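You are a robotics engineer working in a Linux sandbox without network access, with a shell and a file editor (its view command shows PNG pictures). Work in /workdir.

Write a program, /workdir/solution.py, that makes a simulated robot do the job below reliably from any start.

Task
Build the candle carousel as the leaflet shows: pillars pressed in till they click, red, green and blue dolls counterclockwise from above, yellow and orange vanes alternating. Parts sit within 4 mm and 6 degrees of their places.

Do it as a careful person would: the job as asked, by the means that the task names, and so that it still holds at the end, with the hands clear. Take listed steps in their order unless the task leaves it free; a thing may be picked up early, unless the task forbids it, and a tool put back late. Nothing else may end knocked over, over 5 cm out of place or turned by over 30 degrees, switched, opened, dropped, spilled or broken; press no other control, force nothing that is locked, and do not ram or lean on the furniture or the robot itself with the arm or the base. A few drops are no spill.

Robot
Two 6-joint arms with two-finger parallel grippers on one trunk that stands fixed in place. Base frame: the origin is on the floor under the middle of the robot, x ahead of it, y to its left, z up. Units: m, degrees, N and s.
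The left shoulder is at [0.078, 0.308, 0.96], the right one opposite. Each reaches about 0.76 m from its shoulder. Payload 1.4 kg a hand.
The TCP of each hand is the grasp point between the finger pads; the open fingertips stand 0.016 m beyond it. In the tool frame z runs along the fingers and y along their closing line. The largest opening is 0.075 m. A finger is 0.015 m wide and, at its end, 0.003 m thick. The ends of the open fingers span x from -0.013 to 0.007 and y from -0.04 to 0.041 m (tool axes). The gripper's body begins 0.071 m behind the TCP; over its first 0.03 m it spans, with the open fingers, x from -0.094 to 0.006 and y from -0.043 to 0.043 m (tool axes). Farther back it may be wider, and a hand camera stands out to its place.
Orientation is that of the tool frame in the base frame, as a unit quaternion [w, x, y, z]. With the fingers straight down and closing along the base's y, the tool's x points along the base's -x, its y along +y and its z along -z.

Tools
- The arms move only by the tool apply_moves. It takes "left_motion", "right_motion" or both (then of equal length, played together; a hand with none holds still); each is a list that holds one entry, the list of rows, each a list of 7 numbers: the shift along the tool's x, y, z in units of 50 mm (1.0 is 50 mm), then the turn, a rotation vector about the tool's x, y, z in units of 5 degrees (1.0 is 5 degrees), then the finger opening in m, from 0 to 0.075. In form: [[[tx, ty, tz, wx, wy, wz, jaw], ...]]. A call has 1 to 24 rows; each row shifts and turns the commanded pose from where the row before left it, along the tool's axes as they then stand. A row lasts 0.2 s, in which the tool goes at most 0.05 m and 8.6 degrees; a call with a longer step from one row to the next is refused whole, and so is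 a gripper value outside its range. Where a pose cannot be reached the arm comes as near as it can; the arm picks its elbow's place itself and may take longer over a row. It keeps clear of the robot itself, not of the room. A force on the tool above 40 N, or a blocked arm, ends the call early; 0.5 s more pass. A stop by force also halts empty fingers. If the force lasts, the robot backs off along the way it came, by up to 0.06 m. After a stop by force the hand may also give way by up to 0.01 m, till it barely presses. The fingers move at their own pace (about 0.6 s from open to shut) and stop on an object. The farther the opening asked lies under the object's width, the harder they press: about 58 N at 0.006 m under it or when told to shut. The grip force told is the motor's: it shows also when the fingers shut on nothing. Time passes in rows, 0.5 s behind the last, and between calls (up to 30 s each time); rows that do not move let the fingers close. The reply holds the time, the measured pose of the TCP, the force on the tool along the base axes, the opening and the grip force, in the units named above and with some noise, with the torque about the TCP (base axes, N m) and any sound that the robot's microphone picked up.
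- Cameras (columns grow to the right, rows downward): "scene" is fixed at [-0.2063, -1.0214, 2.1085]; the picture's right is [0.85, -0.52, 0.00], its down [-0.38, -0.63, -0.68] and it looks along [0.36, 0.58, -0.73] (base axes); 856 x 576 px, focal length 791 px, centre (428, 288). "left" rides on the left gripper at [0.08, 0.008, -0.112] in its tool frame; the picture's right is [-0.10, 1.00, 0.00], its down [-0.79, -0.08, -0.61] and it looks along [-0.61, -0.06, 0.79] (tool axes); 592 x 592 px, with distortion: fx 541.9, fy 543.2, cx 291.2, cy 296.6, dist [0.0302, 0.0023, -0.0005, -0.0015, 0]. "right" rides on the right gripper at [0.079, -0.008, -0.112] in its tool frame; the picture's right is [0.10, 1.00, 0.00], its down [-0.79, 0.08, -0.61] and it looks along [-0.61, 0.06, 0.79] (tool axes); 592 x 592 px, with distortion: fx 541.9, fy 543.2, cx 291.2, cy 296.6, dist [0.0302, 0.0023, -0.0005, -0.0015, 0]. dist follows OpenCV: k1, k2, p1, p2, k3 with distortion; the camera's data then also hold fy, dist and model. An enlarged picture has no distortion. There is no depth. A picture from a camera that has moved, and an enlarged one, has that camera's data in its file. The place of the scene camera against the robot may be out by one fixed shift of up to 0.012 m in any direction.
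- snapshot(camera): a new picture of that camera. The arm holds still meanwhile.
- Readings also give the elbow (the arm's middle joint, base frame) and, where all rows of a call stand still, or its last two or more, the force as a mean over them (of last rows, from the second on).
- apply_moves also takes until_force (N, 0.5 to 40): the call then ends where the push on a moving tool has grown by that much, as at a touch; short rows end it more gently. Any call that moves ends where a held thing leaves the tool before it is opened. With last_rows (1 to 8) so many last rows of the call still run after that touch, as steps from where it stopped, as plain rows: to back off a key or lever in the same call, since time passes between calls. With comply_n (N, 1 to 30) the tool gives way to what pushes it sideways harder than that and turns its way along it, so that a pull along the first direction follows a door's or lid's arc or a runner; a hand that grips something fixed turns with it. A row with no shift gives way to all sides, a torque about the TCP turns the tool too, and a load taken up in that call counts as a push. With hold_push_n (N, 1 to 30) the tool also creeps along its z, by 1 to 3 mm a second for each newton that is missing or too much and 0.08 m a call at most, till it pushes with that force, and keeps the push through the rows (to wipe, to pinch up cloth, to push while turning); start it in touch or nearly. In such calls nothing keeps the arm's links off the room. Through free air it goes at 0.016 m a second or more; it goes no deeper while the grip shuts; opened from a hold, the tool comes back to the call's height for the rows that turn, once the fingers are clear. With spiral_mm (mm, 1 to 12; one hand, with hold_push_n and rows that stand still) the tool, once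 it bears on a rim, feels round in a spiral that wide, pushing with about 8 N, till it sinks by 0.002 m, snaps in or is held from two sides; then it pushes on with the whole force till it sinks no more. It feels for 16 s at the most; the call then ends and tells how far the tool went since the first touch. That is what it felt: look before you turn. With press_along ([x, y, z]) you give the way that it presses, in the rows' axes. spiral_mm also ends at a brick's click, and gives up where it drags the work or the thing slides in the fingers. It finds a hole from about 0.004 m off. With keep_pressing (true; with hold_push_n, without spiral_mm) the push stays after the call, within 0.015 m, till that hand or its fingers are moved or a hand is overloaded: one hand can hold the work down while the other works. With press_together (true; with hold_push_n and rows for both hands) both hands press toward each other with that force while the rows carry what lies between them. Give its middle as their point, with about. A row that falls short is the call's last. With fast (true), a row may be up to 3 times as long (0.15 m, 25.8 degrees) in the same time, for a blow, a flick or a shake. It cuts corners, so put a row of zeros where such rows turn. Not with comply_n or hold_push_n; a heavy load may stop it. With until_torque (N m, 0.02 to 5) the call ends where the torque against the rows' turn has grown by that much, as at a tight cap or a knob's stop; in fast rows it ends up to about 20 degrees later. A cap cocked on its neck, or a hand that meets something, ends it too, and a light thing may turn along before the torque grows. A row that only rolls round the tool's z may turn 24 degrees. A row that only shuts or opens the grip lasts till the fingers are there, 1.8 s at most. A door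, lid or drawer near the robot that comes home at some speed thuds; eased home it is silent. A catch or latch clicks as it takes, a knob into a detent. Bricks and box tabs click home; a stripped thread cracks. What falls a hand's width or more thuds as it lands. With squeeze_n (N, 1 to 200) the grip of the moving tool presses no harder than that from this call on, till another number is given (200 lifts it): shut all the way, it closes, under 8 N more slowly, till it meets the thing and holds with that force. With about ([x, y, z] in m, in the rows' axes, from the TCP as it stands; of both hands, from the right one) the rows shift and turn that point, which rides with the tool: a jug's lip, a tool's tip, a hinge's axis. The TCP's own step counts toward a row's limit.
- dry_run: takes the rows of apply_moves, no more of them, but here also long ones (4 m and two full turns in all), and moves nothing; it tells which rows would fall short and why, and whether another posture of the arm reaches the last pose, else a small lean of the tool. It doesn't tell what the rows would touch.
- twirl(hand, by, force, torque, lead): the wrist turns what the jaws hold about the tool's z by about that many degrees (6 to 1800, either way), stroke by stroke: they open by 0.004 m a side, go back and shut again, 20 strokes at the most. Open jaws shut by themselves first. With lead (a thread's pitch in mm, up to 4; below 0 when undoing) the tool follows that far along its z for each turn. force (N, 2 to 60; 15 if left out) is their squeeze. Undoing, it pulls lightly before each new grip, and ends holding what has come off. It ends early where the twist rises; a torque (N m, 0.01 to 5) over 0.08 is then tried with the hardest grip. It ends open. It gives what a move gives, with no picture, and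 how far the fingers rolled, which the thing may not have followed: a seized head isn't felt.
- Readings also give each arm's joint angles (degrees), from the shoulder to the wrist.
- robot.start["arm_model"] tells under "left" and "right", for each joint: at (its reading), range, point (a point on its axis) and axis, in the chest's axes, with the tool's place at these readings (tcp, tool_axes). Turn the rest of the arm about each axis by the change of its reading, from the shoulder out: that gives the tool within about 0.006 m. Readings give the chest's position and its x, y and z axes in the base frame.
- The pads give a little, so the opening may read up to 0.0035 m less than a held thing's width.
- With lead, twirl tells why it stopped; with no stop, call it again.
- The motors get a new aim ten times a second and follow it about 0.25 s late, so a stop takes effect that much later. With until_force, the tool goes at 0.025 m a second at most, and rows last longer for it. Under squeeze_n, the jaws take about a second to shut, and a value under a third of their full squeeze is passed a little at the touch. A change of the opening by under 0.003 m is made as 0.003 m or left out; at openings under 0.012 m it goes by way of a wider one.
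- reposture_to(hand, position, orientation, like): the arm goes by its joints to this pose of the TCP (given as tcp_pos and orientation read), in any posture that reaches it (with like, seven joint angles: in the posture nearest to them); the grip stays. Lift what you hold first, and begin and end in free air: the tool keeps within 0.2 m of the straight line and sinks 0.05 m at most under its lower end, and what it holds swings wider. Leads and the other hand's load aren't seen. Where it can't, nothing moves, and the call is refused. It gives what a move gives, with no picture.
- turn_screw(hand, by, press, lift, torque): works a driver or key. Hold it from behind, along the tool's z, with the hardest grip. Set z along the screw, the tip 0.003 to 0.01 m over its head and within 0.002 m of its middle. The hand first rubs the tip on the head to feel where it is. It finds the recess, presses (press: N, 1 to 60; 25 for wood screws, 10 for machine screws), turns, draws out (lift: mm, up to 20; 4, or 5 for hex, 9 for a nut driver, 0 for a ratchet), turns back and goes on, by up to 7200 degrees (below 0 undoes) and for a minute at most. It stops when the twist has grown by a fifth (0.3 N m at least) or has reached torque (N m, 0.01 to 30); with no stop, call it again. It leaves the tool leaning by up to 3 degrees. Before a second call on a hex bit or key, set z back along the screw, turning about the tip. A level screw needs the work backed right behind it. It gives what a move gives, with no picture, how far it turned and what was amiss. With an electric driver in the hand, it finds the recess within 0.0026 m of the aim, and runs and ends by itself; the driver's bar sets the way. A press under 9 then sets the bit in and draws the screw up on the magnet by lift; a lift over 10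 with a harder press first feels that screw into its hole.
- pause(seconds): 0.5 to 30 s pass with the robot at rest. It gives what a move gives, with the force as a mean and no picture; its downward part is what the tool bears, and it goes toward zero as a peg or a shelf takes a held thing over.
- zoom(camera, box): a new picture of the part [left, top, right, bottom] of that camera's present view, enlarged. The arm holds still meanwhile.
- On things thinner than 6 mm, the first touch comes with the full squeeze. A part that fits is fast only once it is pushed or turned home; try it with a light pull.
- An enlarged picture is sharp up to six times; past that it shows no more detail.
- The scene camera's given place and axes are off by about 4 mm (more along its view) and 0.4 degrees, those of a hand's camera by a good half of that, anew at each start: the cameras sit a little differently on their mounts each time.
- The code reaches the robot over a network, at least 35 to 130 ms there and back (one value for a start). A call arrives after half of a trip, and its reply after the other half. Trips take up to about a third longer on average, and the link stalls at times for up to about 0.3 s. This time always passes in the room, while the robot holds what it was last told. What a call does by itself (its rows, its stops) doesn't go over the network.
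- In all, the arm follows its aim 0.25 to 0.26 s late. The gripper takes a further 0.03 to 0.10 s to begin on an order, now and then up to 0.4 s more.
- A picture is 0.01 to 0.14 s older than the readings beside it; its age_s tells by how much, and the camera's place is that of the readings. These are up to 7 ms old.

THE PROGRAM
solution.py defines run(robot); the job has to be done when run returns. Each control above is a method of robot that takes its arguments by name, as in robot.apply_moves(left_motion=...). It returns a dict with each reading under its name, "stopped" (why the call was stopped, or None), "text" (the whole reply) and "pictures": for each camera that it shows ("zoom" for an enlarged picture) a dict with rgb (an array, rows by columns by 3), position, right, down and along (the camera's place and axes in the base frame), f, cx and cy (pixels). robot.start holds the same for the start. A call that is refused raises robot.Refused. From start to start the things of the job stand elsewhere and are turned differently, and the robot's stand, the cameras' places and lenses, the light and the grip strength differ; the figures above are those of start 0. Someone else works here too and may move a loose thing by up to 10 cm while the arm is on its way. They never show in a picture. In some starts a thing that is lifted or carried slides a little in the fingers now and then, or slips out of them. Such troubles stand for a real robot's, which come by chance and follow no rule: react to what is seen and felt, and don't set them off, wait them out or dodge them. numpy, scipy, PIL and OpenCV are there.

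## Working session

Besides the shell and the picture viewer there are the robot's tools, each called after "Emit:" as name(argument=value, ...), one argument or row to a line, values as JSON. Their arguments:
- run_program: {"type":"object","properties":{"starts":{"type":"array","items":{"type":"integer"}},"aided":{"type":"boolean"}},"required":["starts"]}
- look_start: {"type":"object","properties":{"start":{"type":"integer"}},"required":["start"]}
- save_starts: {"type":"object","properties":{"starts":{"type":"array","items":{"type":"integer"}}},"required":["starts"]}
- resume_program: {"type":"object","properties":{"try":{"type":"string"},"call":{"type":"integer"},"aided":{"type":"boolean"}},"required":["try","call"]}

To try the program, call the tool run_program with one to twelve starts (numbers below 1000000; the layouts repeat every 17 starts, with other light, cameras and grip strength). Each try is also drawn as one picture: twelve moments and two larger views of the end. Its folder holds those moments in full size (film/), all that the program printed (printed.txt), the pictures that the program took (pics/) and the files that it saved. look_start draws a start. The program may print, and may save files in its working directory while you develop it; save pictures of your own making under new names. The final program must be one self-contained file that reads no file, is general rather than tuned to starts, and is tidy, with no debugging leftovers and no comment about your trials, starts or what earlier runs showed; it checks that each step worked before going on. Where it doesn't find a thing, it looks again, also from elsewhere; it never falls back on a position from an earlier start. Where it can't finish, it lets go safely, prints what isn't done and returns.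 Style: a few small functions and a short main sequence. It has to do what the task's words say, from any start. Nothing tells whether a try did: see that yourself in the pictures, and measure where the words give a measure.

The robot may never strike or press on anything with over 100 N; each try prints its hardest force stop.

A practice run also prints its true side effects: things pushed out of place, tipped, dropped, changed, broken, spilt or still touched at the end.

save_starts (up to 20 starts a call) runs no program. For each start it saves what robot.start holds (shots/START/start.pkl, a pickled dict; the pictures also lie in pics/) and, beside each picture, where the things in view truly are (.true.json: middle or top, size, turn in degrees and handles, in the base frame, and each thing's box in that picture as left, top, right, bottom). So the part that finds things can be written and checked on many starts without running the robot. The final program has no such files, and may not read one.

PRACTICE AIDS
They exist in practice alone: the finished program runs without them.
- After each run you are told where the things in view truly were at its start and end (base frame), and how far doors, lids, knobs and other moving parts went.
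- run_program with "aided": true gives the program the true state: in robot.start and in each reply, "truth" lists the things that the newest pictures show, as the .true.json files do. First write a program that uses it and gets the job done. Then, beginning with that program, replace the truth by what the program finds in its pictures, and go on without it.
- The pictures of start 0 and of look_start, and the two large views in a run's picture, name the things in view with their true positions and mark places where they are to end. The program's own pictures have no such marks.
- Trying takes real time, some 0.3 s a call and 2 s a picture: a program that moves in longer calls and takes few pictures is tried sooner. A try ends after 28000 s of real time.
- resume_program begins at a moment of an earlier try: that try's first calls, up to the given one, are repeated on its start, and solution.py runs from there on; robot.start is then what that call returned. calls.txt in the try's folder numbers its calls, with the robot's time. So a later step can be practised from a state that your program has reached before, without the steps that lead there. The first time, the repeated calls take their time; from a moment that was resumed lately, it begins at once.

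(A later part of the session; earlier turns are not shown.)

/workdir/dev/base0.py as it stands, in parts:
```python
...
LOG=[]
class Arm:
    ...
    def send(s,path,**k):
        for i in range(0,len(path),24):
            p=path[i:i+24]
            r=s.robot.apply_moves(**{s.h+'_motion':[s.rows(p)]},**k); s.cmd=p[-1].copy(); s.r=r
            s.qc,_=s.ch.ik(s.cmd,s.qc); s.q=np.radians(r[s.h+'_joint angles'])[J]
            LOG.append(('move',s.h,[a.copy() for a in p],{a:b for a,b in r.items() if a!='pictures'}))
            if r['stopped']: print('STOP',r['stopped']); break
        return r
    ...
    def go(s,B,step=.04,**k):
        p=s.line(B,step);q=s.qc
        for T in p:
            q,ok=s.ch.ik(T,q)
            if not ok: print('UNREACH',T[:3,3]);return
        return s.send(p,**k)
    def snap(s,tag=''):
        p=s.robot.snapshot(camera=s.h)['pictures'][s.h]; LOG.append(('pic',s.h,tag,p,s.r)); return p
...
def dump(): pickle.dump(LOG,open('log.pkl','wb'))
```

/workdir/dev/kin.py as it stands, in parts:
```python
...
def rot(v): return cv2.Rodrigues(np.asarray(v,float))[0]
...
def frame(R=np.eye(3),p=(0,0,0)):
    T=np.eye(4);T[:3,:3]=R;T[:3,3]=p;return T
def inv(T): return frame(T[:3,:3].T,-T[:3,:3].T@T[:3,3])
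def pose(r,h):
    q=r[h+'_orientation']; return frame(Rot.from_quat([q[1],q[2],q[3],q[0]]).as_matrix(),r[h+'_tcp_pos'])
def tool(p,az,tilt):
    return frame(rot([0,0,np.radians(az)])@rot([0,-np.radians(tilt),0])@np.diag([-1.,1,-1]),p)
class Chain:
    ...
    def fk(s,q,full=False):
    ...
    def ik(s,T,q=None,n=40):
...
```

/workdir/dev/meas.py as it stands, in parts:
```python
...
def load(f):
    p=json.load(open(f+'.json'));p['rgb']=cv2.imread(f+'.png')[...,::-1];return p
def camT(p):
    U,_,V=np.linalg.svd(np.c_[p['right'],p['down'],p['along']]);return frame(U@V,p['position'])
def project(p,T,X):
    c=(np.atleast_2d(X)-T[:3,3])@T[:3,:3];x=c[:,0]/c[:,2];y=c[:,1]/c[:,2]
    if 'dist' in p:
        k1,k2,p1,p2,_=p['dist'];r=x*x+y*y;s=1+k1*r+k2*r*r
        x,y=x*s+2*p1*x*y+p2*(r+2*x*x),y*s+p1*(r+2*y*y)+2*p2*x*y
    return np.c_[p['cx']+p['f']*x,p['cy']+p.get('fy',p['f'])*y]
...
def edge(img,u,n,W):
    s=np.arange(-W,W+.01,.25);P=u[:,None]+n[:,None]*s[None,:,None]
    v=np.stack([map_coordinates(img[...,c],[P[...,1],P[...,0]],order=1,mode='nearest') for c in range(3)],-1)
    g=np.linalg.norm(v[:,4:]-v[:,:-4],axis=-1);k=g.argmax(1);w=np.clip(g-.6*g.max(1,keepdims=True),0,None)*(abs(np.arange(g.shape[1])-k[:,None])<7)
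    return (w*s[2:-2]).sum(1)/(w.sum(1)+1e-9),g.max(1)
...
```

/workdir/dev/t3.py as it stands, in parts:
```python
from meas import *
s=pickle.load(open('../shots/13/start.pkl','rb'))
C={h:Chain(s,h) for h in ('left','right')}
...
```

View /workdir/pics/a.png

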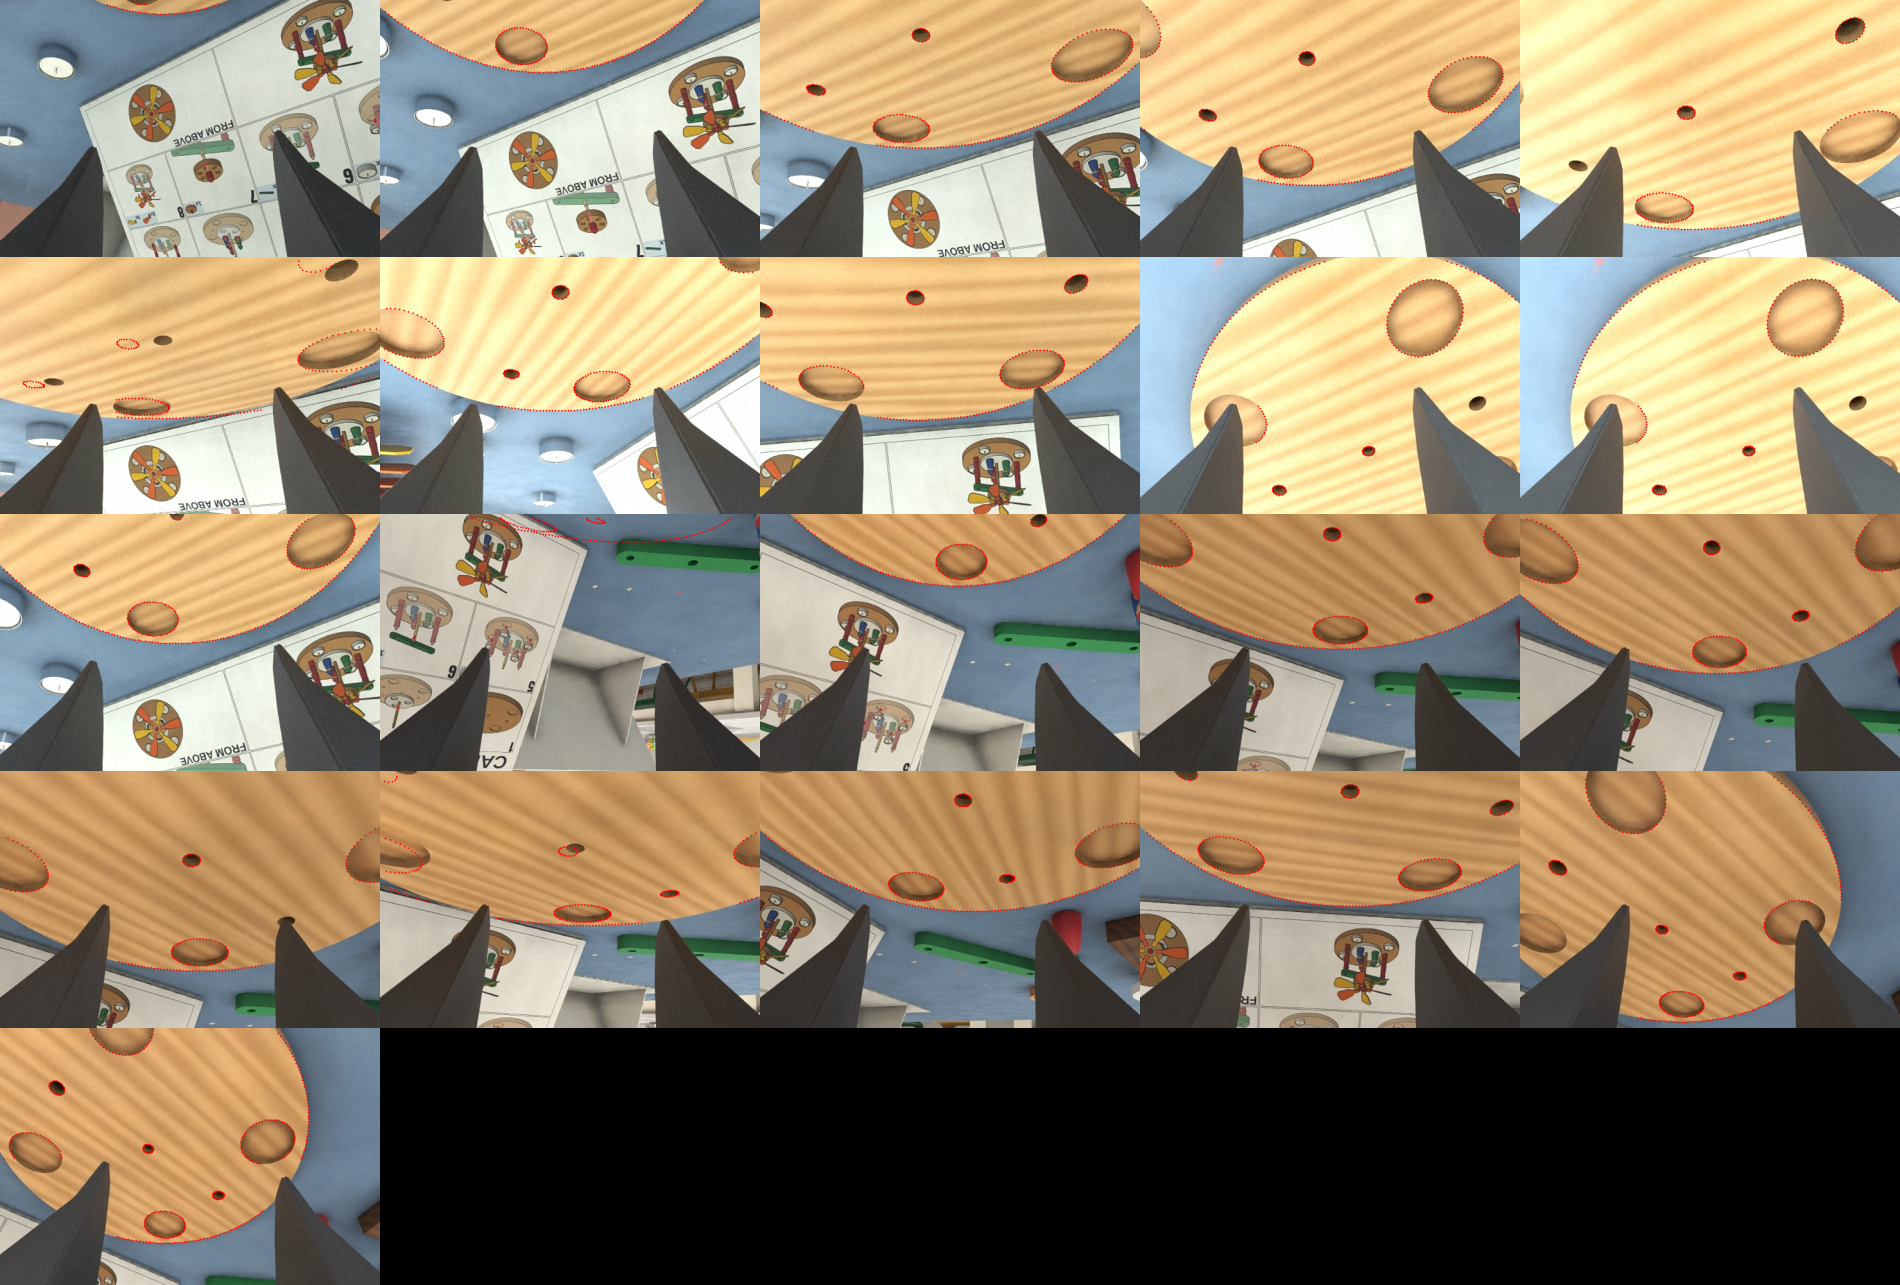

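```bash
cd /workdir; cat > solution.py <<'E'
import sys; sys.path.insert(0,'/workdir/dev')
from base0 import *
def run(robot):
    L=Arm(robot,'left')
    L.go(tool([.3,.43,1.0],0,10)); L.go(tool([.5,.15,1.0],-28,35))
    L.go(tool([.522,.037,.85],-28,30)); L.go(tool([.522,.037,.82],-28,30),step=.01); L.send([L.cmd]*3); L.snap('ref')
    def step(j,d,pic=True,n=2):
        q=L.qc.copy(); q[j]+=np.radians(d); T=L.ch.fk(q); L.send([T]*n)
        if pic: L.snap('j%d'%j)
    for j,d,n in ((4,.3,10),(3,.3,10),(0,.15,8)):
        for k in range(n//2+2): step(j,d)
        for k in range(n+2): step(j,-d)
        for k in range(n//2): step(j,d)
    for j in (1,2):
        for k in range(10): step(j,.15,k%3==0,1)
        step(j,-2,False)
        for k in range(16): step(j,-.2,k%4==0,1)
        step(j,-3)
        step(j,3,False)
        for d in (1.5,1,1,.6,.6): step(j,d,False)
        step(j,-6)
        step(j,3,False)
        for d in (1.5,1,1,.6,.6): step(j,d,False)
        step(j,-2,False)
    dump()
E
```

```text
(no output)
```

Emit:
run_program(
  starts=[13],
)

```text
start 13: the program crashed; ended at 109 s after 186 calls; force stops 0; side effects: none; picture: runs/006_start13/film.png
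truly, at the start (base frame, m): carousel base middle [0.522, 0.037, 0.75], turned -92.0 degrees; doll turntable middle [0.406, 0.416, 0.834], turned -77.0 degrees; red carousel doll middle [0.507, 0.221, 0.773], turned -84.0 degrees; green carousel doll middle [0.526, 0.342, 0.773], turned -90.0 degrees; blue carousel doll middle [0.525, 0.27, 0.773], turned -88.0 degrees; carousel bridge middle [0.615, 0.285, 0.747], turned -57.0 degrees; rotor hub middle [0.574, 0.489, 0.762], turned -86.0 degrees; yellow vane middle [0.419, -0.173, 0.766], turned 7.0 degrees; orange vane middle [0.425, -0.223, 0.766], turned 7.0 degrees; yellow vane middle [0.444, -0.372, 0.766], turned 7.0 degrees; orange vane middle [0.431, -0.273, 0.766], turned 7.0 degrees; yellow vane middle [0.45, -0.421, 0.766], turned 7.0 degrees; orange vane middle [0.437, -0.322, 0.766], turned 7.0 degrees; tea light middle [0.512, -0.126, 0.748], turned -94.0 degrees; tea light middle [0.517, -0.2, 0.748], turned -58.0 degrees; tea light middle [0.611, -0.177, 0.748], turned -128.0 degrees
truly, at the end (base frame, m): carousel base middle [0.522, 0.037, 0.75], turned -92.0 degrees; doll turntable middle [0.406, 0.416, 0.834], turned -77.0 degrees; red carousel doll middle [0.507, 0.221, 0.773], turned -84.0 degrees; green carousel doll middle [0.526, 0.342, 0.773], turned -90.0 degrees; blue carousel doll middle [0.525, 0.27, 0.773], turned -88.0 degrees; rotor hub middle [0.574, 0.489, 0.762], turned -86.0 degrees; yellow vane middle [0.419, -0.173, 0.766], turned 7.0 degrees; orange vane middle [0.425, -0.223, 0.766], turned 7.0 degrees; yellow vane middle [0.444, -0.372, 0.766], turned 7.0 degrees; orange vane middle [0.431, -0.273, 0.766], turned 7.0 degrees; yellow vane middle [0.45, -0.421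, 0.766], turned 7.0 degrees; orange vane middle [0.437, -0.322, 0.766], turned 7.0 degrees; tea light middle [0.512, -0.126, 0.748], turned -94.0 degrees; tea light middle [0.517, -0.2, 0.748], turned -58.0 degrees; tea light middle [0.611, -0.177, 0.748], turned -128.0 degrees; tea light middle [0.676, -0.383, 0.748], turned -74.0 degrees
Traceback (most recent call last):
  File "solution.py", line 21, in run
    step(j,-6)
    ~~~~^^^^^^
  File "solution.py", line 8, in step
    q=L.qc.copy(); q[j]+=np.radians(d); T=L.ch.fk(q); L.send([T]*n)
                                                      ~~~~~~^^^^^^^
  File "/workdir/dev/base0.py", line 16, in send
    r=s.robot.apply_moves(**{s.h+'_motion':[s.rows(p)]},**k); s.cmd=p[-1].copy(); s.r=r
Refused: row 1 steps farther than a row can; nothing moved
```

```bash
cd /workdir/dev; cat > t4.py <<'E'
from meas import *
import sys,glob
np.set_printoptions(precision=2,suppress=True,linewidth=200,floatmode='fixed',sign=' ')
s=pickle.load(open('../shots/13/start.pkl','rb'))
C=Chain(s,'left')
B=frame(rot([0,0,np.radians(-92)]),[.522,.037,.76])
cs=[(0,0,.1186,300),(0,0,.0041,24),(.0744,0,.005,24),(-.0744,0,.005,24)]+[(.0904*np.cos(a),.0904*np.sin(a),.01975,60) for a in np.radians([45,135,225,315])]
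P=[];Tg=[];big=[]
for x,y,r,n in cs:
    a=np.linspace(0,2*np.pi,n,endpoint=False);P.append(np.c_[x+r*np.cos(a),y+r*np.sin(a),0*a]);Tg.append(np.c_[-np.sin(a),np.cos(a),0*a]);big+=[r]*n
P=np.vstack(P)@B[:3,:3].T+B[:3,3];Tg=np.vstack(Tg)@B[:3,:3].T;big=np.array(big)
dq=np.radians([-1.3,1,-1.9,3,-1.8,-1.35]);ref=None;line=''
for l in pickle.load(open(sorted(glob.glob('../runs/*/log.pkl'))[-1],'rb')):
    if l[0]=='move':
        if line:print(line)
        r=l[3];q=np.radians(r['left_joint angles'])[J];qc,_=C.ik(l[2][-1],q)
        if ref is None: line='';qref=q;qcref=qc;continue
        j=np.argmax(abs(qc-qcl));qcl=qc
        line='j%d cmd %.2f err %.2f dq %s'%(j,np.degrees(qc-qcref)[j],np.degrees(q-qc)[j],np.degrees(q-qref).round(1));continue
    p=l[3];T0=camT(p);img=gaussian_filter(p['rgb'].astype(float),(.8,.8,0))
    H0=pose(l[4],'left');q,_=C.ik(H0,q);T0=C.fk(q+dq)@inv(H0)@T0
    def mk(v): return frame(rot(v[3:])@T0[:3,:3],T0[:3,3]+v[:3])
    v=np.zeros(6)
    for W in (16,10,6,4,3,2):
        T=mk(v);u=project(p,T,P);t=project(p,T,P+1e-4*Tg)-u;n=np.c_[t[:,1],-t[:,0]];n/=np.linalg.norm(n,axis=1)[:,None]
        k=(abs(u-296)<290).all(1)&(((P-T[:3,3])@T[:3,2])>.02)&((big>.01)|(W<8))&((u[:,1]<205)|(abs(u[:,0]-296)<115))
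        d,g=edge(img,u[k],n[k],W);m=u[k]+n[k]*d[:,None]
        r=least_squares(lambda v:np.r_[((project(p,mk(v),P[k])-m)*n[k]).sum(1),v[:3]/.02*W/4,v[3:]/.1*W/4],v,loss='cauchy',f_scale=W/5,x_scale=[.001]*3+[.01]*3);v=r.x
    H=mk(v)@inv(camT(p))@H0;q2,_=C.ik(H,q)
    if ref is None: ref=H;q2r=q2;qcl=qcref
    line+=' true %s dp %s'%(np.degrees(q2-q2r),rot([0,0,np.radians(28)])@(H[:3,3]-ref[:3,3])*1000)
E
python3 t4.py | sed 's/  */ /g; s/0\.0 /0 /g'
```

```text
Traceback (most recent call last):
  File "/workdir/dev/t4.py", line 21, in <module>
    H0=pose(l[4],'left');q,_=C.ik(H0,q);T0=C.fk(q+dq)@inv(H0)@T0
  File "/workdir/dev/kin.py", line 11, in pose
    q=r[h+'_orientation']; return frame(Rot.from_quat([q[1],q[2],q[3],q[0]]).as_matrix(),r[h+'_tcp_pos'])
      ~^^^^^^^^^^^^^^^^^^
TypeError: 'NoneType' object is not subscriptable
```

```bash
cd /workdir; sed -i 's/L.send(\[T\]\*n)/L.send(L.line(T)+[T]*(n-1))/; s/^def run(robot):/def run(robot):\n    try: main(robot)\n    finally: dump()\ndef main(robot):/' solution.py
```

```text
(no output)
```

Emit:
run_program(
  starts=[13],
)

```text
start 13: the program ran to its end; ended at 155 s after 246 calls; force stops 0; side effects: none; picture: runs/007_start13/film.png
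truly, at the start (base frame, m): carousel base middle [0.522, 0.037, 0.75], turned -92.0 degrees; doll turntable middle [0.406, 0.416, 0.834], turned -77.0 degrees; red carousel doll middle [0.507, 0.221, 0.773], turned -84.0 degrees; green carousel doll middle [0.526, 0.342, 0.773], turned -90.0 degrees; blue carousel doll middle [0.525, 0.27, 0.773], turned -88.0 degrees; carousel bridge middle [0.615, 0.285, 0.747], turned -57.0 degrees; rotor hub middle [0.574, 0.489, 0.762], turned -86.0 degrees; yellow vane middle [0.419, -0.173, 0.766], turned 7.0 degrees; orange vane middle [0.425, -0.223, 0.766], turned 7.0 degrees; yellow vane middle [0.444, -0.372, 0.766], turned 7.0 degrees; orange vane middle [0.431, -0.273, 0.766], turned 7.0 degrees; yellow vane middle [0.45, -0.421, 0.766], turned 7.0 degrees; orange vane middle [0.437, -0.322, 0.766], turned 7.0 degrees; tea light middle [0.512, -0.126, 0.748], turned -94.0 degrees; tea light middle [0.517, -0.2, 0.748], turned -58.0 degrees; tea light middle [0.611, -0.177, 0.748], turned -128.0 degrees
truly, at the end (base frame, m): carousel base middle [0.522, 0.037, 0.75], turned -92.0 degrees; doll turntable middle [0.406, 0.416, 0.834], turned -77.0 degrees; red carousel doll middle [0.507, 0.221, 0.773], turned -84.0 degrees; blue carousel doll middle [0.525, 0.27, 0.773], turned -88.0 degrees; rotor hub middle [0.574, 0.489, 0.762], turned -86.0 degrees; yellow vane middle [0.419, -0.173, 0.766], turned 7.0 degrees; orange vane middle [0.425, -0.223, 0.766], turned 7.0 degrees; yellow vane middle [0.444, -0.372, 0.766], turned 7.0 degrees; orange vane middle [0.431, -0.273, 0.766], turned 7.0 degrees; yellow vane middle [0.45, -0.421, 0.766], turned 7.0 degrees; orange vane middle [0.437, -0.322, 0.766],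 turned 7.0 degrees; tea light middle [0.512, -0.126, 0.748], turned -94.0 degrees; tea light middle [0.517, -0.2, 0.748], turned -58.0 degrees; tea light middle [0.611, -0.177, 0.748], turned -128.0 degrees; tea light middle [0.676, -0.383, 0.748], turned -74.0 degrees; turned pillar middle [0.428, 0.324, 0.82], turned -77.0 degrees
```

```bash
cd /workdir/dev; python3 t4.py | sed 's/  */ /g; s/0\.0 /0 /g'
```

```text
 true [ 0.00 0.00 0.00 0.00 0.00 0.00] dp [ 0.00 0.00 0.00]
j4 cmd 0.30 err -0.90 dq [ 0.00 0.00 0.30 -0.70 0.30 0.00] true [ 0.02 -0.13 0.57 -0.75 0.29 -0.01] dp [ 0.23 0.62 -1.07]
j4 cmd 0.60 err -0.90 dq [ 0.00 0.10 0.40 -0.70 0.60 0.00] true [ 0.02 0.00 0.37 -0.59 0.62 0.03] dp [ 0.44 1.57 -1.31]
j4 cmd 0.90 err -0.80 dq [ 0.00 0.10 0.40 -0.70 1.00 0.00] true [-0.01 0.01 0.48 -0.75 0.99 0.01] dp [ 0.46 2.93 -1.80]
j4 cmd 1.20 err -1.10 dq [-0.10 0.10 0.40 -0.70 1.00 0.00] true [ 0.02 -0.00 0.61 -0.83 1.12 0.06] dp [ 0.16 3.03 -2.25]
j4 cmd 1.50 err -1.00 dq [ 0.00 0.10 0.40 -0.70 1.40 0.10] true [-0.01 -0.05 0.68 -0.90 1.33 -0.02] dp [ 0.16 4.01 -2.15]
j4 cmd 1.80 err -1.00 dq [ 0.00 0.10 0.40 -0.60 1.70 0.10] true [ 0.02 0.08 0.32 -0.46 1.64 -0.05] dp [ 0.02 4.64 -1.96]
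j4 cmd 2.10 err -1.00 dq [ 0.00 0.10 0.90 -0.90 2.00 0.10] true [ 0.04 0.05 0.93 -0.81 2.04 -0.01] dp [-1.79 5.59 -4.60]
j4 cmd 1.80 err -0.50 dq [ 0.00 0.10 0.90 -0.90 2.20 0.10] true [ 0.06 0.00 1.09 -0.99 2.28 0.01] dp [-1.81 6.06 -4.77]
j4 cmd 1.50 err -0.20 dq [ 0.00 0.10 0.90 -0.90 2.20 0.10] true [ 0.05 0.06 1.00 -0.86 2.30 0.03] dp [-2.00 6.24 -4.96]
j4 cmd 1.20 err 0.00 dq [ 0.10 0.10 0.90 -0.90 2.10 0.10] true [ 0.04 0.05 1.05 -0.94 2.26 0.03] dp [-1.93 6.19 -5.07]
j4 cmd 0.90 err 0.30 dq [ 0.10 0.10 0.90 -0.90 2.10 0.10] true [ 0.03 0.12 0.99 -0.93 2.25 0.04] dp [-1.76 6.20 -5.31]
j4 cmd 0.60 err 0.50 dq [ 0.10 0.10 1.00 -1.00 2.00 0.10] true [ 0.03 0.16 0.93 -0.92 2.23 0.12] dp [-1.60 6.13 -5.39]
j4 cmd 0.30 err 0.70 dq [ 0.10 0.20 1.00 -1.00 1.90 0.10] true [ 0.04 0.21 0.91 -0.88 2.29 0.12] dp [-1.75 6.15 -5.81]
j4 cmd 0.00 err 1.00 dq [ 0.10 0.20 1.00 -1.00 1.90 0.20] true [ 0.04 0.11 1.10 -1.07 2.22 0.14] dp [-1.83 6.00 -5.74]
j4 cmd -0.30 err 1.00 dq [ 0.10 0.20 1.00 -1.00 1.60 0.20] true [ 0.05 0.10 1.12 -1.05 1.86 0.21] dp [-1.97 4.79 -5.73]
j4 cmd -0.60 err 0.60 dq [ 0.00 0.20 1.00 -1.00 0.90 0.20] true [ 0.06 0.23 0.93 -0.89 1.32 0.23] dp [-1.91 3.11 -6.03]
j4 cmd -0.90 err 0.90 dq [ 0.00 0.20 1.00 -1.00 0.90 0.20] true [ 0.04 0.19 1.04 -0.99 1.22 0.28] dp [-2.01 2.96 -6.21]
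j4 cmd -1.20 err 0.60 dq [ 0.00 0.20 1.00 -1.00 0.30 0.20] true [ 0.07 0.20 0.92 -0.87 0.76 0.18] dp [-1.90 1.45 -5.72]
j4 cmd -1.50 err 0.90 dq [ 0.10 0.20 1.00 -1.00 0.30 0.20] true [ 0.07 0.16 1.01 -0.95 0.62 0.23] dp [-1.98 1.04 -5.78]
j4 cmd -1.20 err 0.60 dq [ 0.00 0.20 1.00 -1.00 0.30 0.20] true [ 0.07 0.19 0.99 -0.95 0.60 0.21] dp [-1.92 1.00 -5.88]
j4 cmd -0.90 err 0.30 dq [ 0.10 0.20 1.00 -1.00 0.30 0.20] true [ 0.06 0.16 1.07 -1.03 0.54 0.22] dp [-1.98 0.89 -5.97]
j4 cmd -0.60 err 0.00 dq [ 0.00 0.30 1.00 -1.00 0.30 0.20] true [ 0.03 0.19 1.04 -1.03 0.50 0.16] dp [-1.87 1.04 -6.11]
j4 cmd -0.30 err -0.20 dq [ 0.10 0.30 1.00 -1.00 0.40 0.30] true [ 0.08 0.24 0.95 -0.94 0.67 0.29] dp [-1.87 1.02 -6.13]
j4 cmd 0.00 err -0.50 dq [ 0.10 0.30 1.00 -1.00 0.40 0.30] true [ 0.08 0.27 0.91 -0.93 0.67 0.28] dp [-1.74 0.98 -6.16]
j3 cmd 0.30 err 0.19 dq [ 0.00 0.30 1.00 -1.00 0.40 0.30] true [ 0.08 0.21 1.06 -1.01 0.65 0.26] dp [-2.10 0.95 -6.42]
j3 cmd 0.60 err -0.11 dq [ 0.00 0.30 0.90 -1.00 0.50 0.20] true [ 0.12 0.22 1.17 -1.15 0.65 0.31] dp [-2.15 0.54 -6.85]
j3 cmd 0.90 err -0.41 dq [ 0.10 0.30 1.00 -1.00 0.50 0.30] true [ 0.12 0.23 1.18 -1.17 0.67 0.35] dp [-2.19 0.59 -7.03]
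j3 cmd 1.20 err -0.61 dq [ 0.10 0.30 1.00 -0.90 0.50 0.30] true [ 0.11 0.19 1.26 -1.21 0.65 0.25] dp [-2.35 0.65 -7.07]
j3 cmd 1.50 err -0.91 dq [ 0.10 0.30 1.00 -0.90 0.50 0.30] true [ 0.12 0.23 1.23 -1.22 0.65 0.26] dp [-2.29 0.58 -7.29]
j3 cmd 1.80 err -1.21 dq [ 0.10 0.30 1.00 -0.90 0.50 0.20] true [ 0.11 0.27 1.11 -1.05 0.64 0.33] dp [-2.36 0.56 -7.12]
j3 cmd 2.10 err -1.51 dq [ 0.10 0.30 1.00 -0.90 0.50 0.30] true [ 0.11 0.25 1.18 -1.11 0.61 0.23] dp [-2.48 0.61 -7.26]
j3 cmd 1.80 err -1.21 dq [ 0.10 0.40 1.00 -0.90 0.50 0.20] true [ 0.10 0.31 1.04 -0.90 0.60 0.34] dp [-2.67 0.58 -7.33]
j3 cmd 1.50 err -0.91 dq [ 0.00 0.40 1.00 -0.90 0.50 0.30] true [ 0.10 0.33 1.05 -0.92 0.60 0.33] dp [-2.70 0.55 -7.56]
j3 cmd 1.20 err -0.61 dq [ 0.10 0.40 1.00 -0.90 0.50 0.30] true [ 0.08 0.30 1.17 -1.02 0.57 0.22] dp [-2.87 0.80 -7.79]
j3 cmd 0.90 err -0.31 dq [ 0.10 0.40 1.00 -0.90 0.50 0.30] true [ 0.09 0.36 1.09 -0.95 0.62 0.35] dp [-2.85 0.75 -7.92]
j3 cmd 0.60 err -0.01 dq [ 0.10 0.40 1.00 -0.90 0.50 0.30] true [ 0.05 0.35 1.13 -0.98 0.60 0.29] dp [-2.94 1.02 -8.11]
j3 cmd 0.30 err 0.29 dq [ 0.10 0.40 1.00 -0.90 0.50 0.30] true [ 0.05 0.36 1.17 -1.03 0.59 0.29] dp [-2.94 1.01 -8.27]
j3 cmd 0.00 err 0.59 dq [ 0.10 0.40 1.00 -0.90 0.50 0.30] true [ 0.06 0.40 1.07 -0.95 0.61 0.29] dp [-2.89 1.01 -8.28]
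j3 cmd -0.30 err 0.89 dq [ 0.00 0.40 1.00 -0.90 0.50 0.30] true [ 0.06 0.34 1.15 -0.97 0.57 0.25] dp [-3.06 0.95 -8.08]
j3 cmd -0.60 err 1.09 dq [ 0.10 0.40 1.00 -1.00 0.50 0.30] true [ 0.07 0.37 1.09 -0.92 0.61 0.28] dp [-3.01 0.88 -8.09]
j3 cmd -0.90 err 1.39 dq [ 0.00 0.40 1.00 -1.00 0.50 0.30] true [ 0.08 0.37 1.11 -0.95 0.61 0.27] dp [-3.01 0.88 -8.21]
j3 cmd -1.20 err 1.39 dq [ 0.10 0.40 1.00 -1.30 0.50 0.30] true [ 0.12 0.50 0.88 -1.07 0.63 0.32] dp [-1.54 0.48 -7.85]
j3 cmd -1.50 err 1.39 dq [ 0.00 0.50 1.00 -1.60 0.50 0.30] true [ 0.11 0.46 1.03 -1.59 0.63 0.32] dp [-0.20 0.55 -7.67]
j3 cmd -1.20 err 0.99 dq [ 0.00 0.50 1.00 -1.70 0.50 0.30] true [ 0.11 0.47 1.00 -1.65 0.66 0.30] dp [ 0.18 0.66 -7.57]
j3 cmd -0.90 err 0.69 dq [ 0.00 0.50 1.00 -1.70 0.50 0.30] true [ 0.11 0.51 0.97 -1.68 0.65 0.22] dp [ 0.40 0.71 -7.64]
j3 cmd -0.60 err 0.39 dq [ 0.10 0.50 1.00 -1.70 0.50 0.30] true [ 0.10 0.51 0.96 -1.66 0.64 0.23] dp [ 0.38 0.75 -7.60]
j3 cmd -0.30 err 0.09 dq [ 0.10 0.50 1.00 -1.70 0.50 0.30] true [ 0.08 0.40 1.18 -1.80 0.63 0.24] dp [ 0.01 0.89 -7.67]
j3 cmd 0.00 err -0.21 dq [ 0.10 0.50 1.00 -1.70 0.50 0.30] true [ 0.08 0.41 1.18 -1.80 0.62 0.23] dp [-0.02 0.89 -7.75]
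j0 cmd 0.15 err -0.14 dq [ 0.20 0.50 1.00 -1.70 0.50 0.30] true [ 0.10 0.42 1.18 -1.83 0.66 0.30] dp [ 0.04 0.79 -7.85]
j0 cmd 0.30 err -0.29 dq [ 0.20 0.50 1.00 -1.70 0.50 0.30] true [ 0.08 0.45 1.12 -1.83 0.57 0.27] dp [ 0.31 0.73 -7.75]
j0 cmd 0.45 err -0.44 dq [ 0.20 0.50 1.00 -1.70 0.50 0.30] true [ 0.08 0.46 1.10 -1.82 0.57 0.28] dp [ 0.35 0.67 -7.78]
j0 cmd 0.60 err -0.49 dq [ 0.30 0.50 0.90 -1.70 0.50 0.30] true [ 0.20 0.52 0.94 -1.61 0.57 0.25] dp [ 0.18 -0.41 -7.73]
j0 cmd 0.75 err -0.34 dq [ 0.60 0.50 0.90 -1.70 0.50 0.30] true [ 0.47 0.47 1.09 -1.68 0.66 0.23] dp [-0.22 -2.57 -7.96]
j0 cmd 0.90 err -0.39 dq [ 0.70 0.50 0.90 -1.70 0.50 0.30] true [ 0.57 0.48 1.08 -1.70 0.70 0.33] dp [-0.18 -3.52 -8.02]
j0 cmd 0.75 err -0.24 dq [ 0.70 0.60 1.00 -1.70 0.50 0.30] true [ 0.59 0.47 1.16 -1.75 0.67 0.23] dp [-0.34 -3.65 -8.22]
j0 cmd 0.60 err -0.19 dq [ 0.60 0.50 1.00 -1.70 0.50 0.30] true [ 0.66 0.50 1.15 -1.77 0.74 0.39] dp [-0.28 -4.26 -8.43]
j0 cmd 0.45 err -0.04 dq [ 0.60 0.60 1.00 -1.70 0.50 0.30] true [ 0.65 0.49 1.17 -1.80 0.70 0.35] dp [-0.32 -4.25 -8.51]
j0 cmd 0.30 err 0.01 dq [ 0.50 0.60 1.00 -1.70 0.50 0.30] true [ 0.57 0.54 1.11 -1.67 0.61 0.29] dp [-0.54 -3.77 -8.69]
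j0 cmd 0.15 err 0.06 dq [ 0.40 0.60 1.00 -1.70 0.50 0.30] true [ 0.60 0.51 1.11 -1.62 0.59 0.28] dp [-0.72 -4.08 -8.55]
j0 cmd 0.00 err 0.11 dq [ 0.30 0.60 1.10 -1.70 0.50 0.30] true [ 0.62 0.53 1.06 -1.59 0.63 0.28] dp [-0.63 -4.09 -8.51]
j0 cmd -0.15 err 0.26 dq [ 0.30 0.60 1.10 -1.70 0.50 0.30] true [ 0.60 0.51 1.19 -1.78 0.74 0.29] dp [-0.50 -3.65 -8.78]
j0 cmd -0.30 err 0.41 dq [ 0.30 0.60 1.10 -1.70 0.50 0.30] true [ 0.58 0.51 1.20 -1.79 0.72 0.27] dp [-0.52 -3.52 -8.83]
j0 cmd -0.45 err 0.46 dq [ 0.20 0.60 1.10 -1.70 0.50 0.30] true [ 0.48 0.58 1.04 -1.59 0.63 0.27] dp [-0.59 -2.86 -8.79]
j0 cmd -0.60 err 0.41 dq [ 0.00 0.60 1.10 -1.70 0.50 0.30] true [ 0.31 0.60 1.05 -1.62 0.73 0.36] dp [-0.52 -1.03 -8.98]
j0 cmd -0.45 err 0.26 dq [ 0.00 0.60 1.10 -1.70 0.50 0.30] true [ 0.29 0.60 1.06 -1.63 0.73 0.34] dp [-0.56 -0.86 -9.03]
j0 cmd -0.30 err 0.11 dq [ 0.00 0.60 1.10 -1.70 0.50 0.30] true [ 0.29 0.62 1.07 -1.65 0.71 0.35] dp [-0.53 -0.87 -9.18]
j0 cmd -0.15 err 0.06 dq [ 0.10 0.60 1.10 -1.70 0.50 0.30] true [ 0.24 0.59 1.14 -1.73 0.58 0.25] dp [-0.53 -0.71 -9.23]
j0 cmd 0.00 err -0.09 dq [ 0.10 0.60 1.10 -1.70 0.50 0.30] true [ 0.23 0.62 1.12 -1.75 0.60 0.25] dp [-0.43 -0.57 -9.39]
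j1 cmd 0.15 err -0.73 dq [ 0.20 0.60 1.10 -1.70 0.60 0.30] true [ 0.26 0.64 1.17 -1.81 0.65 0.34] dp [-0.49 -0.81 -9.71]
j1 cmd 0.30 err -0.78 dq [ 0.20 0.70 1.10 -1.70 0.50 0.30]
j1 cmd 0.45 err -0.93 dq [ 0.20 0.70 1.10 -1.70 0.60 0.30]
j1 cmd 0.60 err -1.08 dq [ 0.20 0.70 1.10 -1.70 0.60 0.30] true [ 0.28 0.57 1.35 -1.94 0.63 0.29] dp [-0.83 -0.99 -9.93]
j1 cmd 0.75 err -1.23 dq [ 0.20 0.70 1.10 -1.70 0.60 0.30]
j1 cmd 0.90 err -1.18 dq [ 0.20 0.90 1.10 -1.70 0.60 0.30]
j1 cmd 1.05 err -1.33 dq [ 0.20 0.90 1.10 -1.70 0.60 0.30] true [ 0.32 0.94 0.97 -1.59 0.68 0.33] dp [ -1.03 -1.20 -11.66]
j1 cmd 1.20 err -1.48 dq [ 0.20 0.90 1.10 -1.70 0.60 0.30]
j1 cmd 1.35 err -1.43 dq [ 0.20 1.10 1.10 -1.70 0.60 0.30]
j1 cmd 1.50 err -1.58 dq [ 0.30 1.10 1.10 -1.70 0.60 0.30] true [ 0.22 1.02 1.27 -1.85 0.62 0.34] dp [ -1.81 -0.49 -13.60]
j1 cmd -0.50 err 0.42 dq [ 0.20 1.10 1.10 -1.70 0.50 0.30]
j1 cmd -0.70 err 0.52 dq [ 0.20 1.00 1.10 -1.70 0.50 0.30] true [ 0.29 1.00 1.33 -1.90 0.71 0.39] dp [ -1.87 -0.93 -13.70]
j1 cmd -0.90 err 0.72 dq [ 0.10 1.00 1.10 -1.70 0.50 0.30]
j1 cmd -1.10 err 0.92 dq [ 0.20 1.00 1.10 -1.70 0.50 0.30]
j1 cmd -1.30 err 1.12 dq [ 0.10 1.00 1.10 -1.60 0.50 0.30]
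j1 cmd -1.50 err 1.32 dq [ 0.20 1.00 1.00 -1.60 0.60 0.30] true [ 0.30 1.11 1.09 -1.67 0.78 0.35] dp [ -1.78 -0.79 -13.69]
j1 cmd -1.70 err 1.52 dq [ 0.20 1.00 1.10 -1.60 0.60 0.30]
j1 cmd -1.90 err 1.62 dq [ 0.20 0.90 1.10 -1.60 0.60 0.30]
j1 cmd -2.10 err 1.82 dq [ 0.20 0.90 1.10 -1.60 0.60 0.30]
j1 cmd -2.30 err 2.02 dq [ 0.20 0.90 1.10 -1.60 0.60 0.30] true [ 0.33 1.05 1.19 -1.79 0.78 0.33] dp [ -1.70 -1.03 -13.57]
j1 cmd -2.50 err 2.22 dq [ 0.20 0.90 1.10 -1.60 0.60 0.30]
j1 cmd -2.70 err 2.32 dq [ 0.20 0.80 1.10 -1.60 0.60 0.30]
j1 cmd -2.90 err 2.52 dq [ 0.20 0.80 1.10 -1.60 0.60 0.30]
j1 cmd -3.10 err 2.22 dq [ 0.20 0.30 1.10 -1.60 0.60 0.30] true [ 0.32 0.59 1.33 -1.79 0.83 0.38] dp [ -1.38 -0.80 -10.27]
j1 cmd -3.30 err 2.32 dq [ 0.20 0.20 1.10 -1.60 0.60 0.30]
j1 cmd -3.50 err 2.42 dq [ 0.20 0.10 1.10 -1.60 0.60 0.30]
j1 cmd -3.70 err 2.22 dq [ 0.10 -0.30 1.20 -1.60 0.60 0.30]
j1 cmd -6.70 err 2.12 dq [ 0.00 -3.40 1.10 -1.50 0.60 0.30] true [ 0.29 -3.37 1.29 -1.59 0.77 0.43] dp [ 6.31 -0.86 25.16]
j1 cmd -3.70 err -0.78 dq [ 0.10 -3.30 1.10 -1.60 0.60 0.30]
j1 cmd -2.20 err -1.08 dq [ 0.10 -2.10 1.20 -1.60 0.60 0.30]
j1 cmd -1.20 err -1.08 dq [ 0.10 -1.10 1.20 -1.70 0.60 0.40]
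j1 cmd -0.20 err -0.88 dq [ 0.20 0.10 1.20 -1.70 0.50 0.40]
j1 cmd 0.40 err -1.48 dq [ 0.20 0.10 1.20 -1.70 0.60 0.40]
j1 cmd 1.00 err -1.28 dq [ 0.10 0.90 1.20 -1.70 0.50 0.40]
j1 cmd -5.00 err 1.92 dq [ 0.00 -1.90 1.10 -1.60 0.60 0.30] true [ 0.26 -1.73 1.24 -1.68 0.77 0.37] dp [ 3.79 -0.53 10.80]
j1 cmd -2.00 err -0.88 dq [ 0.20 -1.70 1.20 -1.60 0.60 0.40]
j1 cmd -0.50 err -1.38 dq [ 0.20 -0.70 1.20 -1.70 0.60 0.40]
j1 cmd 0.50 err -1.48 dq [ 0.10 0.20 1.20 -1.70 0.50 0.40]
j1 cmd 1.50 err -1.58 dq [ 0.10 1.10 1.30 -1.70 0.50 0.40]
j1 cmd 2.10 err -1.38 dq [ 0.30 1.90 1.30 -1.70 0.60 0.40]
j1 cmd 2.70 err -1.68 dq [ 0.30 2.20 1.30 -1.70 0.60 0.40]
j1 cmd 0.70 err 0.22 dq [ 0.20 2.10 1.30 -1.70 0.60 0.40]
j2 cmd 0.15 err -0.07 dq [ 0.20 2.10 1.30 -1.70 0.60 0.40] true [ 0.24 2.07 1.42 -1.75 0.59 0.30] dp [ -5.75 -0.69 -23.84]
j2 cmd 0.30 err -0.22 dq [ 0.20 2.10 1.30 -1.70 0.60 0.40]
j2 cmd 0.45 err -0.37 dq [ 0.20 2.10 1.30 -1.70 0.60 0.40]
j2 cmd 0.60 err -0.52 dq [ 0.20 2.10 1.30 -1.70 0.60 0.40] true [ 0.28 2.07 1.42 -1.73 0.72 0.39] dp [ -5.80 -0.75 -23.87]
j2 cmd 0.75 err -0.57 dq [ 0.20 2.10 1.40 -1.70 0.60 0.40]
j2 cmd 0.90 err -0.72 dq [ 0.20 2.10 1.40 -1.70 0.60 0.40]
j2 cmd 1.05 err -0.87 dq [ 0.20 2.10 1.40 -1.70 0.60 0.40] true [ 0.31 2.14 1.48 -1.76 0.76 0.38] dp [ -6.26 -0.90 -24.83]
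j2 cmd 1.20 err -0.92 dq [ 0.30 2.10 1.50 -1.70 0.60 0.40]
j2 cmd 1.35 err -0.97 dq [ 0.20 2.10 1.60 -1.70 0.60 0.40]
j2 cmd 1.50 err -0.62 dq [ 0.20 2.10 2.10 -1.70 0.60 0.40] true [ 0.28 2.15 2.21 -1.72 0.75 0.47] dp [-10.60 -0.65 -28.76]
j2 cmd -0.50 err 0.58 dq [ 0.30 2.10 1.30 -1.70 0.60 0.40]
j2 cmd -0.70 err 0.78 dq [ 0.20 2.10 1.30 -1.70 0.60 0.40] true [ 0.27 2.19 1.34 -1.65 0.68 0.38] dp [ -6.03 -0.71 -24.64]
j2 cmd -0.90 err 0.98 dq [ 0.20 2.10 1.30 -1.70 0.60 0.40]
j2 cmd -1.10 err 1.08 dq [ 0.20 2.10 1.20 -1.70 0.60 0.40]
j2 cmd -1.30 err 0.78 dq [ 0.20 2.10 0.70 -1.70 0.60 0.40]
j2 cmd -1.50 err 0.78 dq [ 0.10 2.10 0.50 -1.70 0.50 0.40] true [ 0.22 2.18 0.56 -1.64 0.67 0.36] dp [ -1.64 -0.35 -20.37]
j2 cmd -1.70 err 0.88 dq [ 0.10 2.10 0.40 -1.70 0.50 0.40]
j2 cmd -1.90 err 0.98 dq [ 0.10 2.10 0.30 -1.70 0.50 0.40]
j2 cmd -2.10 err 0.78 dq [ 0.10 2.10 -0.10 -1.70 0.50 0.40]
j2 cmd -2.30 err 0.88 dq [ 0.10 2.10 -0.20 -1.70 0.60 0.40] true [ 0.28 2.22 -0.26 -1.61 0.74 0.42] dp [ 2.70 -0.76 -16.30]
j2 cmd -2.50 err 0.98 dq [ 0.10 2.10 -0.30 -1.70 0.60 0.40]
j2 cmd -2.70 err 1.08 dq [ 0.10 2.10 -0.40 -1.70 0.50 0.40]
j2 cmd -2.90 err 1.28 dq [ 0.10 2.10 -0.40 -1.70 0.50 0.40]
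j2 cmd -3.10 err 0.68 dq [ 0.10 2.10 -1.20 -1.70 0.50 0.40] true [ 0.28 2.18 -1.13 -1.70 0.76 0.39] dp [ 7.91 -0.74 -11.03]
j2 cmd -3.30 err 0.88 dq [ 0.00 2.10 -1.20 -1.70 0.60 0.40]
j2 cmd -3.50 err 0.38 dq [ 0.00 2.10 -1.90 -1.70 0.50 0.30]
j2 cmd -3.70 err 0.58 dq [ 0.00 2.10 -1.90 -1.70 0.50 0.30]
j2 cmd -6.70 err 1.38 dq [ 0.00 2.00 -4.10 -1.70 0.60 0.30] true [ 0.28 2.15 -4.12 -1.69 0.74 0.40] dp [23.73 -0.97 6.36]
j2 cmd -3.70 err -0.52 dq [ 0.10 2.10 -3.00 -1.70 0.60 0.40]
j2 cmd -2.20 err -1.12 dq [ 0.20 2.10 -2.10 -1.70 0.60 0.40]
j2 cmd -1.20 err -0.92 dq [ 0.10 2.10 -0.90 -1.70 0.50 0.40]
j2 cmd -0.20 err -0.72 dq [ 0.20 2.10 0.30 -1.70 0.60 0.40]
j2 cmd 0.40 err -1.12 dq [ 0.20 2.10 0.50 -1.60 0.60 0.40]
j2 cmd 1.00 err -0.62 dq [ 0.10 2.10 1.60 -1.60 0.50 0.40]
j2 cmd -5.00 err 0.88 dq [ 0.00 2.10 -2.90 -1.50 0.60 0.30] true [ 0.22 2.07 -2.72 -1.68 0.76 0.39] dp [16.62 -0.25 -1.03]
j2 cmd -2.00 err -1.72 dq [ 0.00 2.10 -2.50 -1.40 0.50 0.40]
j2 cmd -0.50 err -1.42 dq [ 0.10 2.10 -0.70 -1.40 0.50 0.40]
j2 cmd 0.50 err -0.92 dq [ 0.10 2.10 0.80 -1.40 0.60 0.40]
j2 cmd 1.50 err -1.02 dq [ 0.20 2.10 1.70 -1.40 0.60 0.40]
j2 cmd 2.10 err -1.32 dq [ 0.20 2.20 2.00 -1.40 0.60 0.40]
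j2 cmd 2.70 err -0.72 dq [ 0.20 2.20 3.20 -1.40 0.60 0.40]
```

```bash
cd /workdir; cat >> dev/base0.py <<'E'
class Servo(Arm):
    def __init__(s,robot,h,dq):
        super().__init__(robot,h); s.dq=np.radians(dq)
        s.fr=np.radians([[-.35,-2.2,-1.1,-1.2,-.85,-.65],[.35,1.0,.9,1.2,.85,.65]]); s.goal=s.true()
    def true(s): return s.ch.fk(s.q+s.dq)
    def play(s,qs,**k):
        path=[];A=s.cmd
        for q in qs:
            B=s.ch.fk(q);path+=s.line(B,.042,A);A=B
        return s.send(path,**k)
    def to(s,T,step=.03,n=2,**k):
        qs=[];q=s.q.copy();d=np.zeros(6)
        for P in s.line(T,step,s.true()):
            q2,ok=s.ch.ik(P,q+s.dq);q2=q2-s.dq
            if not ok: print('UNREACH',P[:3,3]);return
            d=np.where(abs(q2-q)>.001,np.sign(q2-q),d);q=q2
            qs.append(q+np.where(d>0,s.fr[1],np.where(d<0,s.fr[0],s.fr.mean(0))))
        s.play(qs+[qs[-1]]*2,**k);s.goal=T
        for i in range(n):
            e=q-s.q;tol=np.radians([.2,.3,.3,.4,.4,.5]);bad=abs(e)>tol
            if not bad.any():break
            load=s.qc-s.q;f=np.where(e>0,s.fr[1],s.fr[0])
            f=np.where((load*e>0)&(abs(load)>.5*abs(f)),load,f)
            s.play([np.where(bad,q+f,s.q+s.fr.mean(0))]*2)
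        print(s.h,'err',np.round((s.true()[:3,3]-T[:3,3])*1000,1),np.degrees(s.q-q).round(1),'gap',s.r[s.h+'_finger_gap'],s.r[s.h+'_grip_force'],[l for l in s.r['text'].split('\n') if 'sound' in l or 'short' in l])
    def grip(s,j,**k):
        s.jaw=j;s.send([s.cmd],**k)
    def zoom(s,box,tag=''):
        p=s.robot.zoom(camera=s.h,box=box)['pictures']['zoom']; LOG.append(('pic',s.h,tag,p,s.r)); return p
E
cat > solution.py <<'E'
import sys; sys.path.insert(0,'/workdir/dev')
from base0 import *
def run(robot):
    try: main(robot)
    finally: dump()
def main(robot):
    L=Servo(robot,'left',[-1.3,1,-1.9,3,-1.8,-1.35]);R=Servo(robot,'right',[-.45,-.75,.8,1.08,.2,.75])
    up=lambda T,d:frame(T[:3,:3],T[:3,3]+[0,0,d])
    def show(A,O,G,jaw,low,name,lift=.06,back=True,under=True):
        A.jaw=jaw;A.to(up(G,.1),n=0);A.to(up(G,.03),.02,n=1);A.snap(name);A.to(G,.01,n=3);A.snap(name);A.grip(0,squeeze_n=25);print(A.r['text']);A.to(up(G,lift),.01,n=0);A.snap(name)
        s=1 if A is L else -1
        A.to(frame(G[:3,:3],[*G[:2,3],1.0]),n=0)
        A.to(tool([.42,.05*s,.98+low],0,30),n=1)
        O.to(tool([.40,-.07*s,.97],80*s,52),n=1);O.snap(name);O.zoom([196,196,396,396],name)
        if under:
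            A.to(frame(rot([-.9*s,0,0])@tool([0,0,0],0,30)[:3,:3],[.42,.05*s+low*.78*s,.98+low*.62]),n=1);O.snap(name);O.zoom([196,196,396,396],name)
            A.to(tool([.42,.05*s,.98+low],0,30),n=0)
        O.to(tool([.38,-.2*s,1.0],40*s,40),n=0)
        A.to(frame(G[:3,:3],[*G[:2,3],1.0]),n=0);A.to(up(G,.04),n=1);A.to(up(G,.0),.01,n=0);A.grip(jaw);A.to(up(G,.15),n=0)
    L.to(tool([.3,.43,1.0],0,10),n=0);R.to(tool([.38,-.25,1.0],30,30),n=0)
    show(L,R,tool([.525,.27,.775],0,30),.045,0,'doll',under=False)
    show(L,R,tool([.574,.489,.777],10,30),.04,0.01,'hub')
    show(L,R,tool([.615,.285,.757],33,36),.05,0,'bridge')
    L.to(tool([.38,.25,1.0],-40,40),n=0)
    show(R,L,tool([.517,-.2,.756],10,25),.06,0,'tea',under=False)
    show(R,L,tool([.444-.041*.9925,-.372-.041*.122,.775],7,30),.035,0,'vane')
    R.to(tool([.38,-.25,1.0],30,30),n=0);L.to(tool([.42,.3,1.0],0,30),n=0)
    show(L,R,tool([.428+.011,.324-.049,.85],-10,30),.04,0.085,'pillar',under=False)
    L.to(tool([.406,.416,1.0],0,30),n=0)
    show(L,R,tool([.406,.416,.865],0,30),.04,0.1,'turn',under=False)
    L.to(tool([.38,.3,1.02],0,30),n=0)
    R.jaw=0;R.to(tool([.42,-.06,.9],40,20));R.to(tool([.41,-.04,.762],40,20));R.to(tool([.45,-.01,.762],40,20),.005,n=0);print(R.r['text']);R.to(tool([.41,-.04,.85],40,20))
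E
```

```text
(no output)
```

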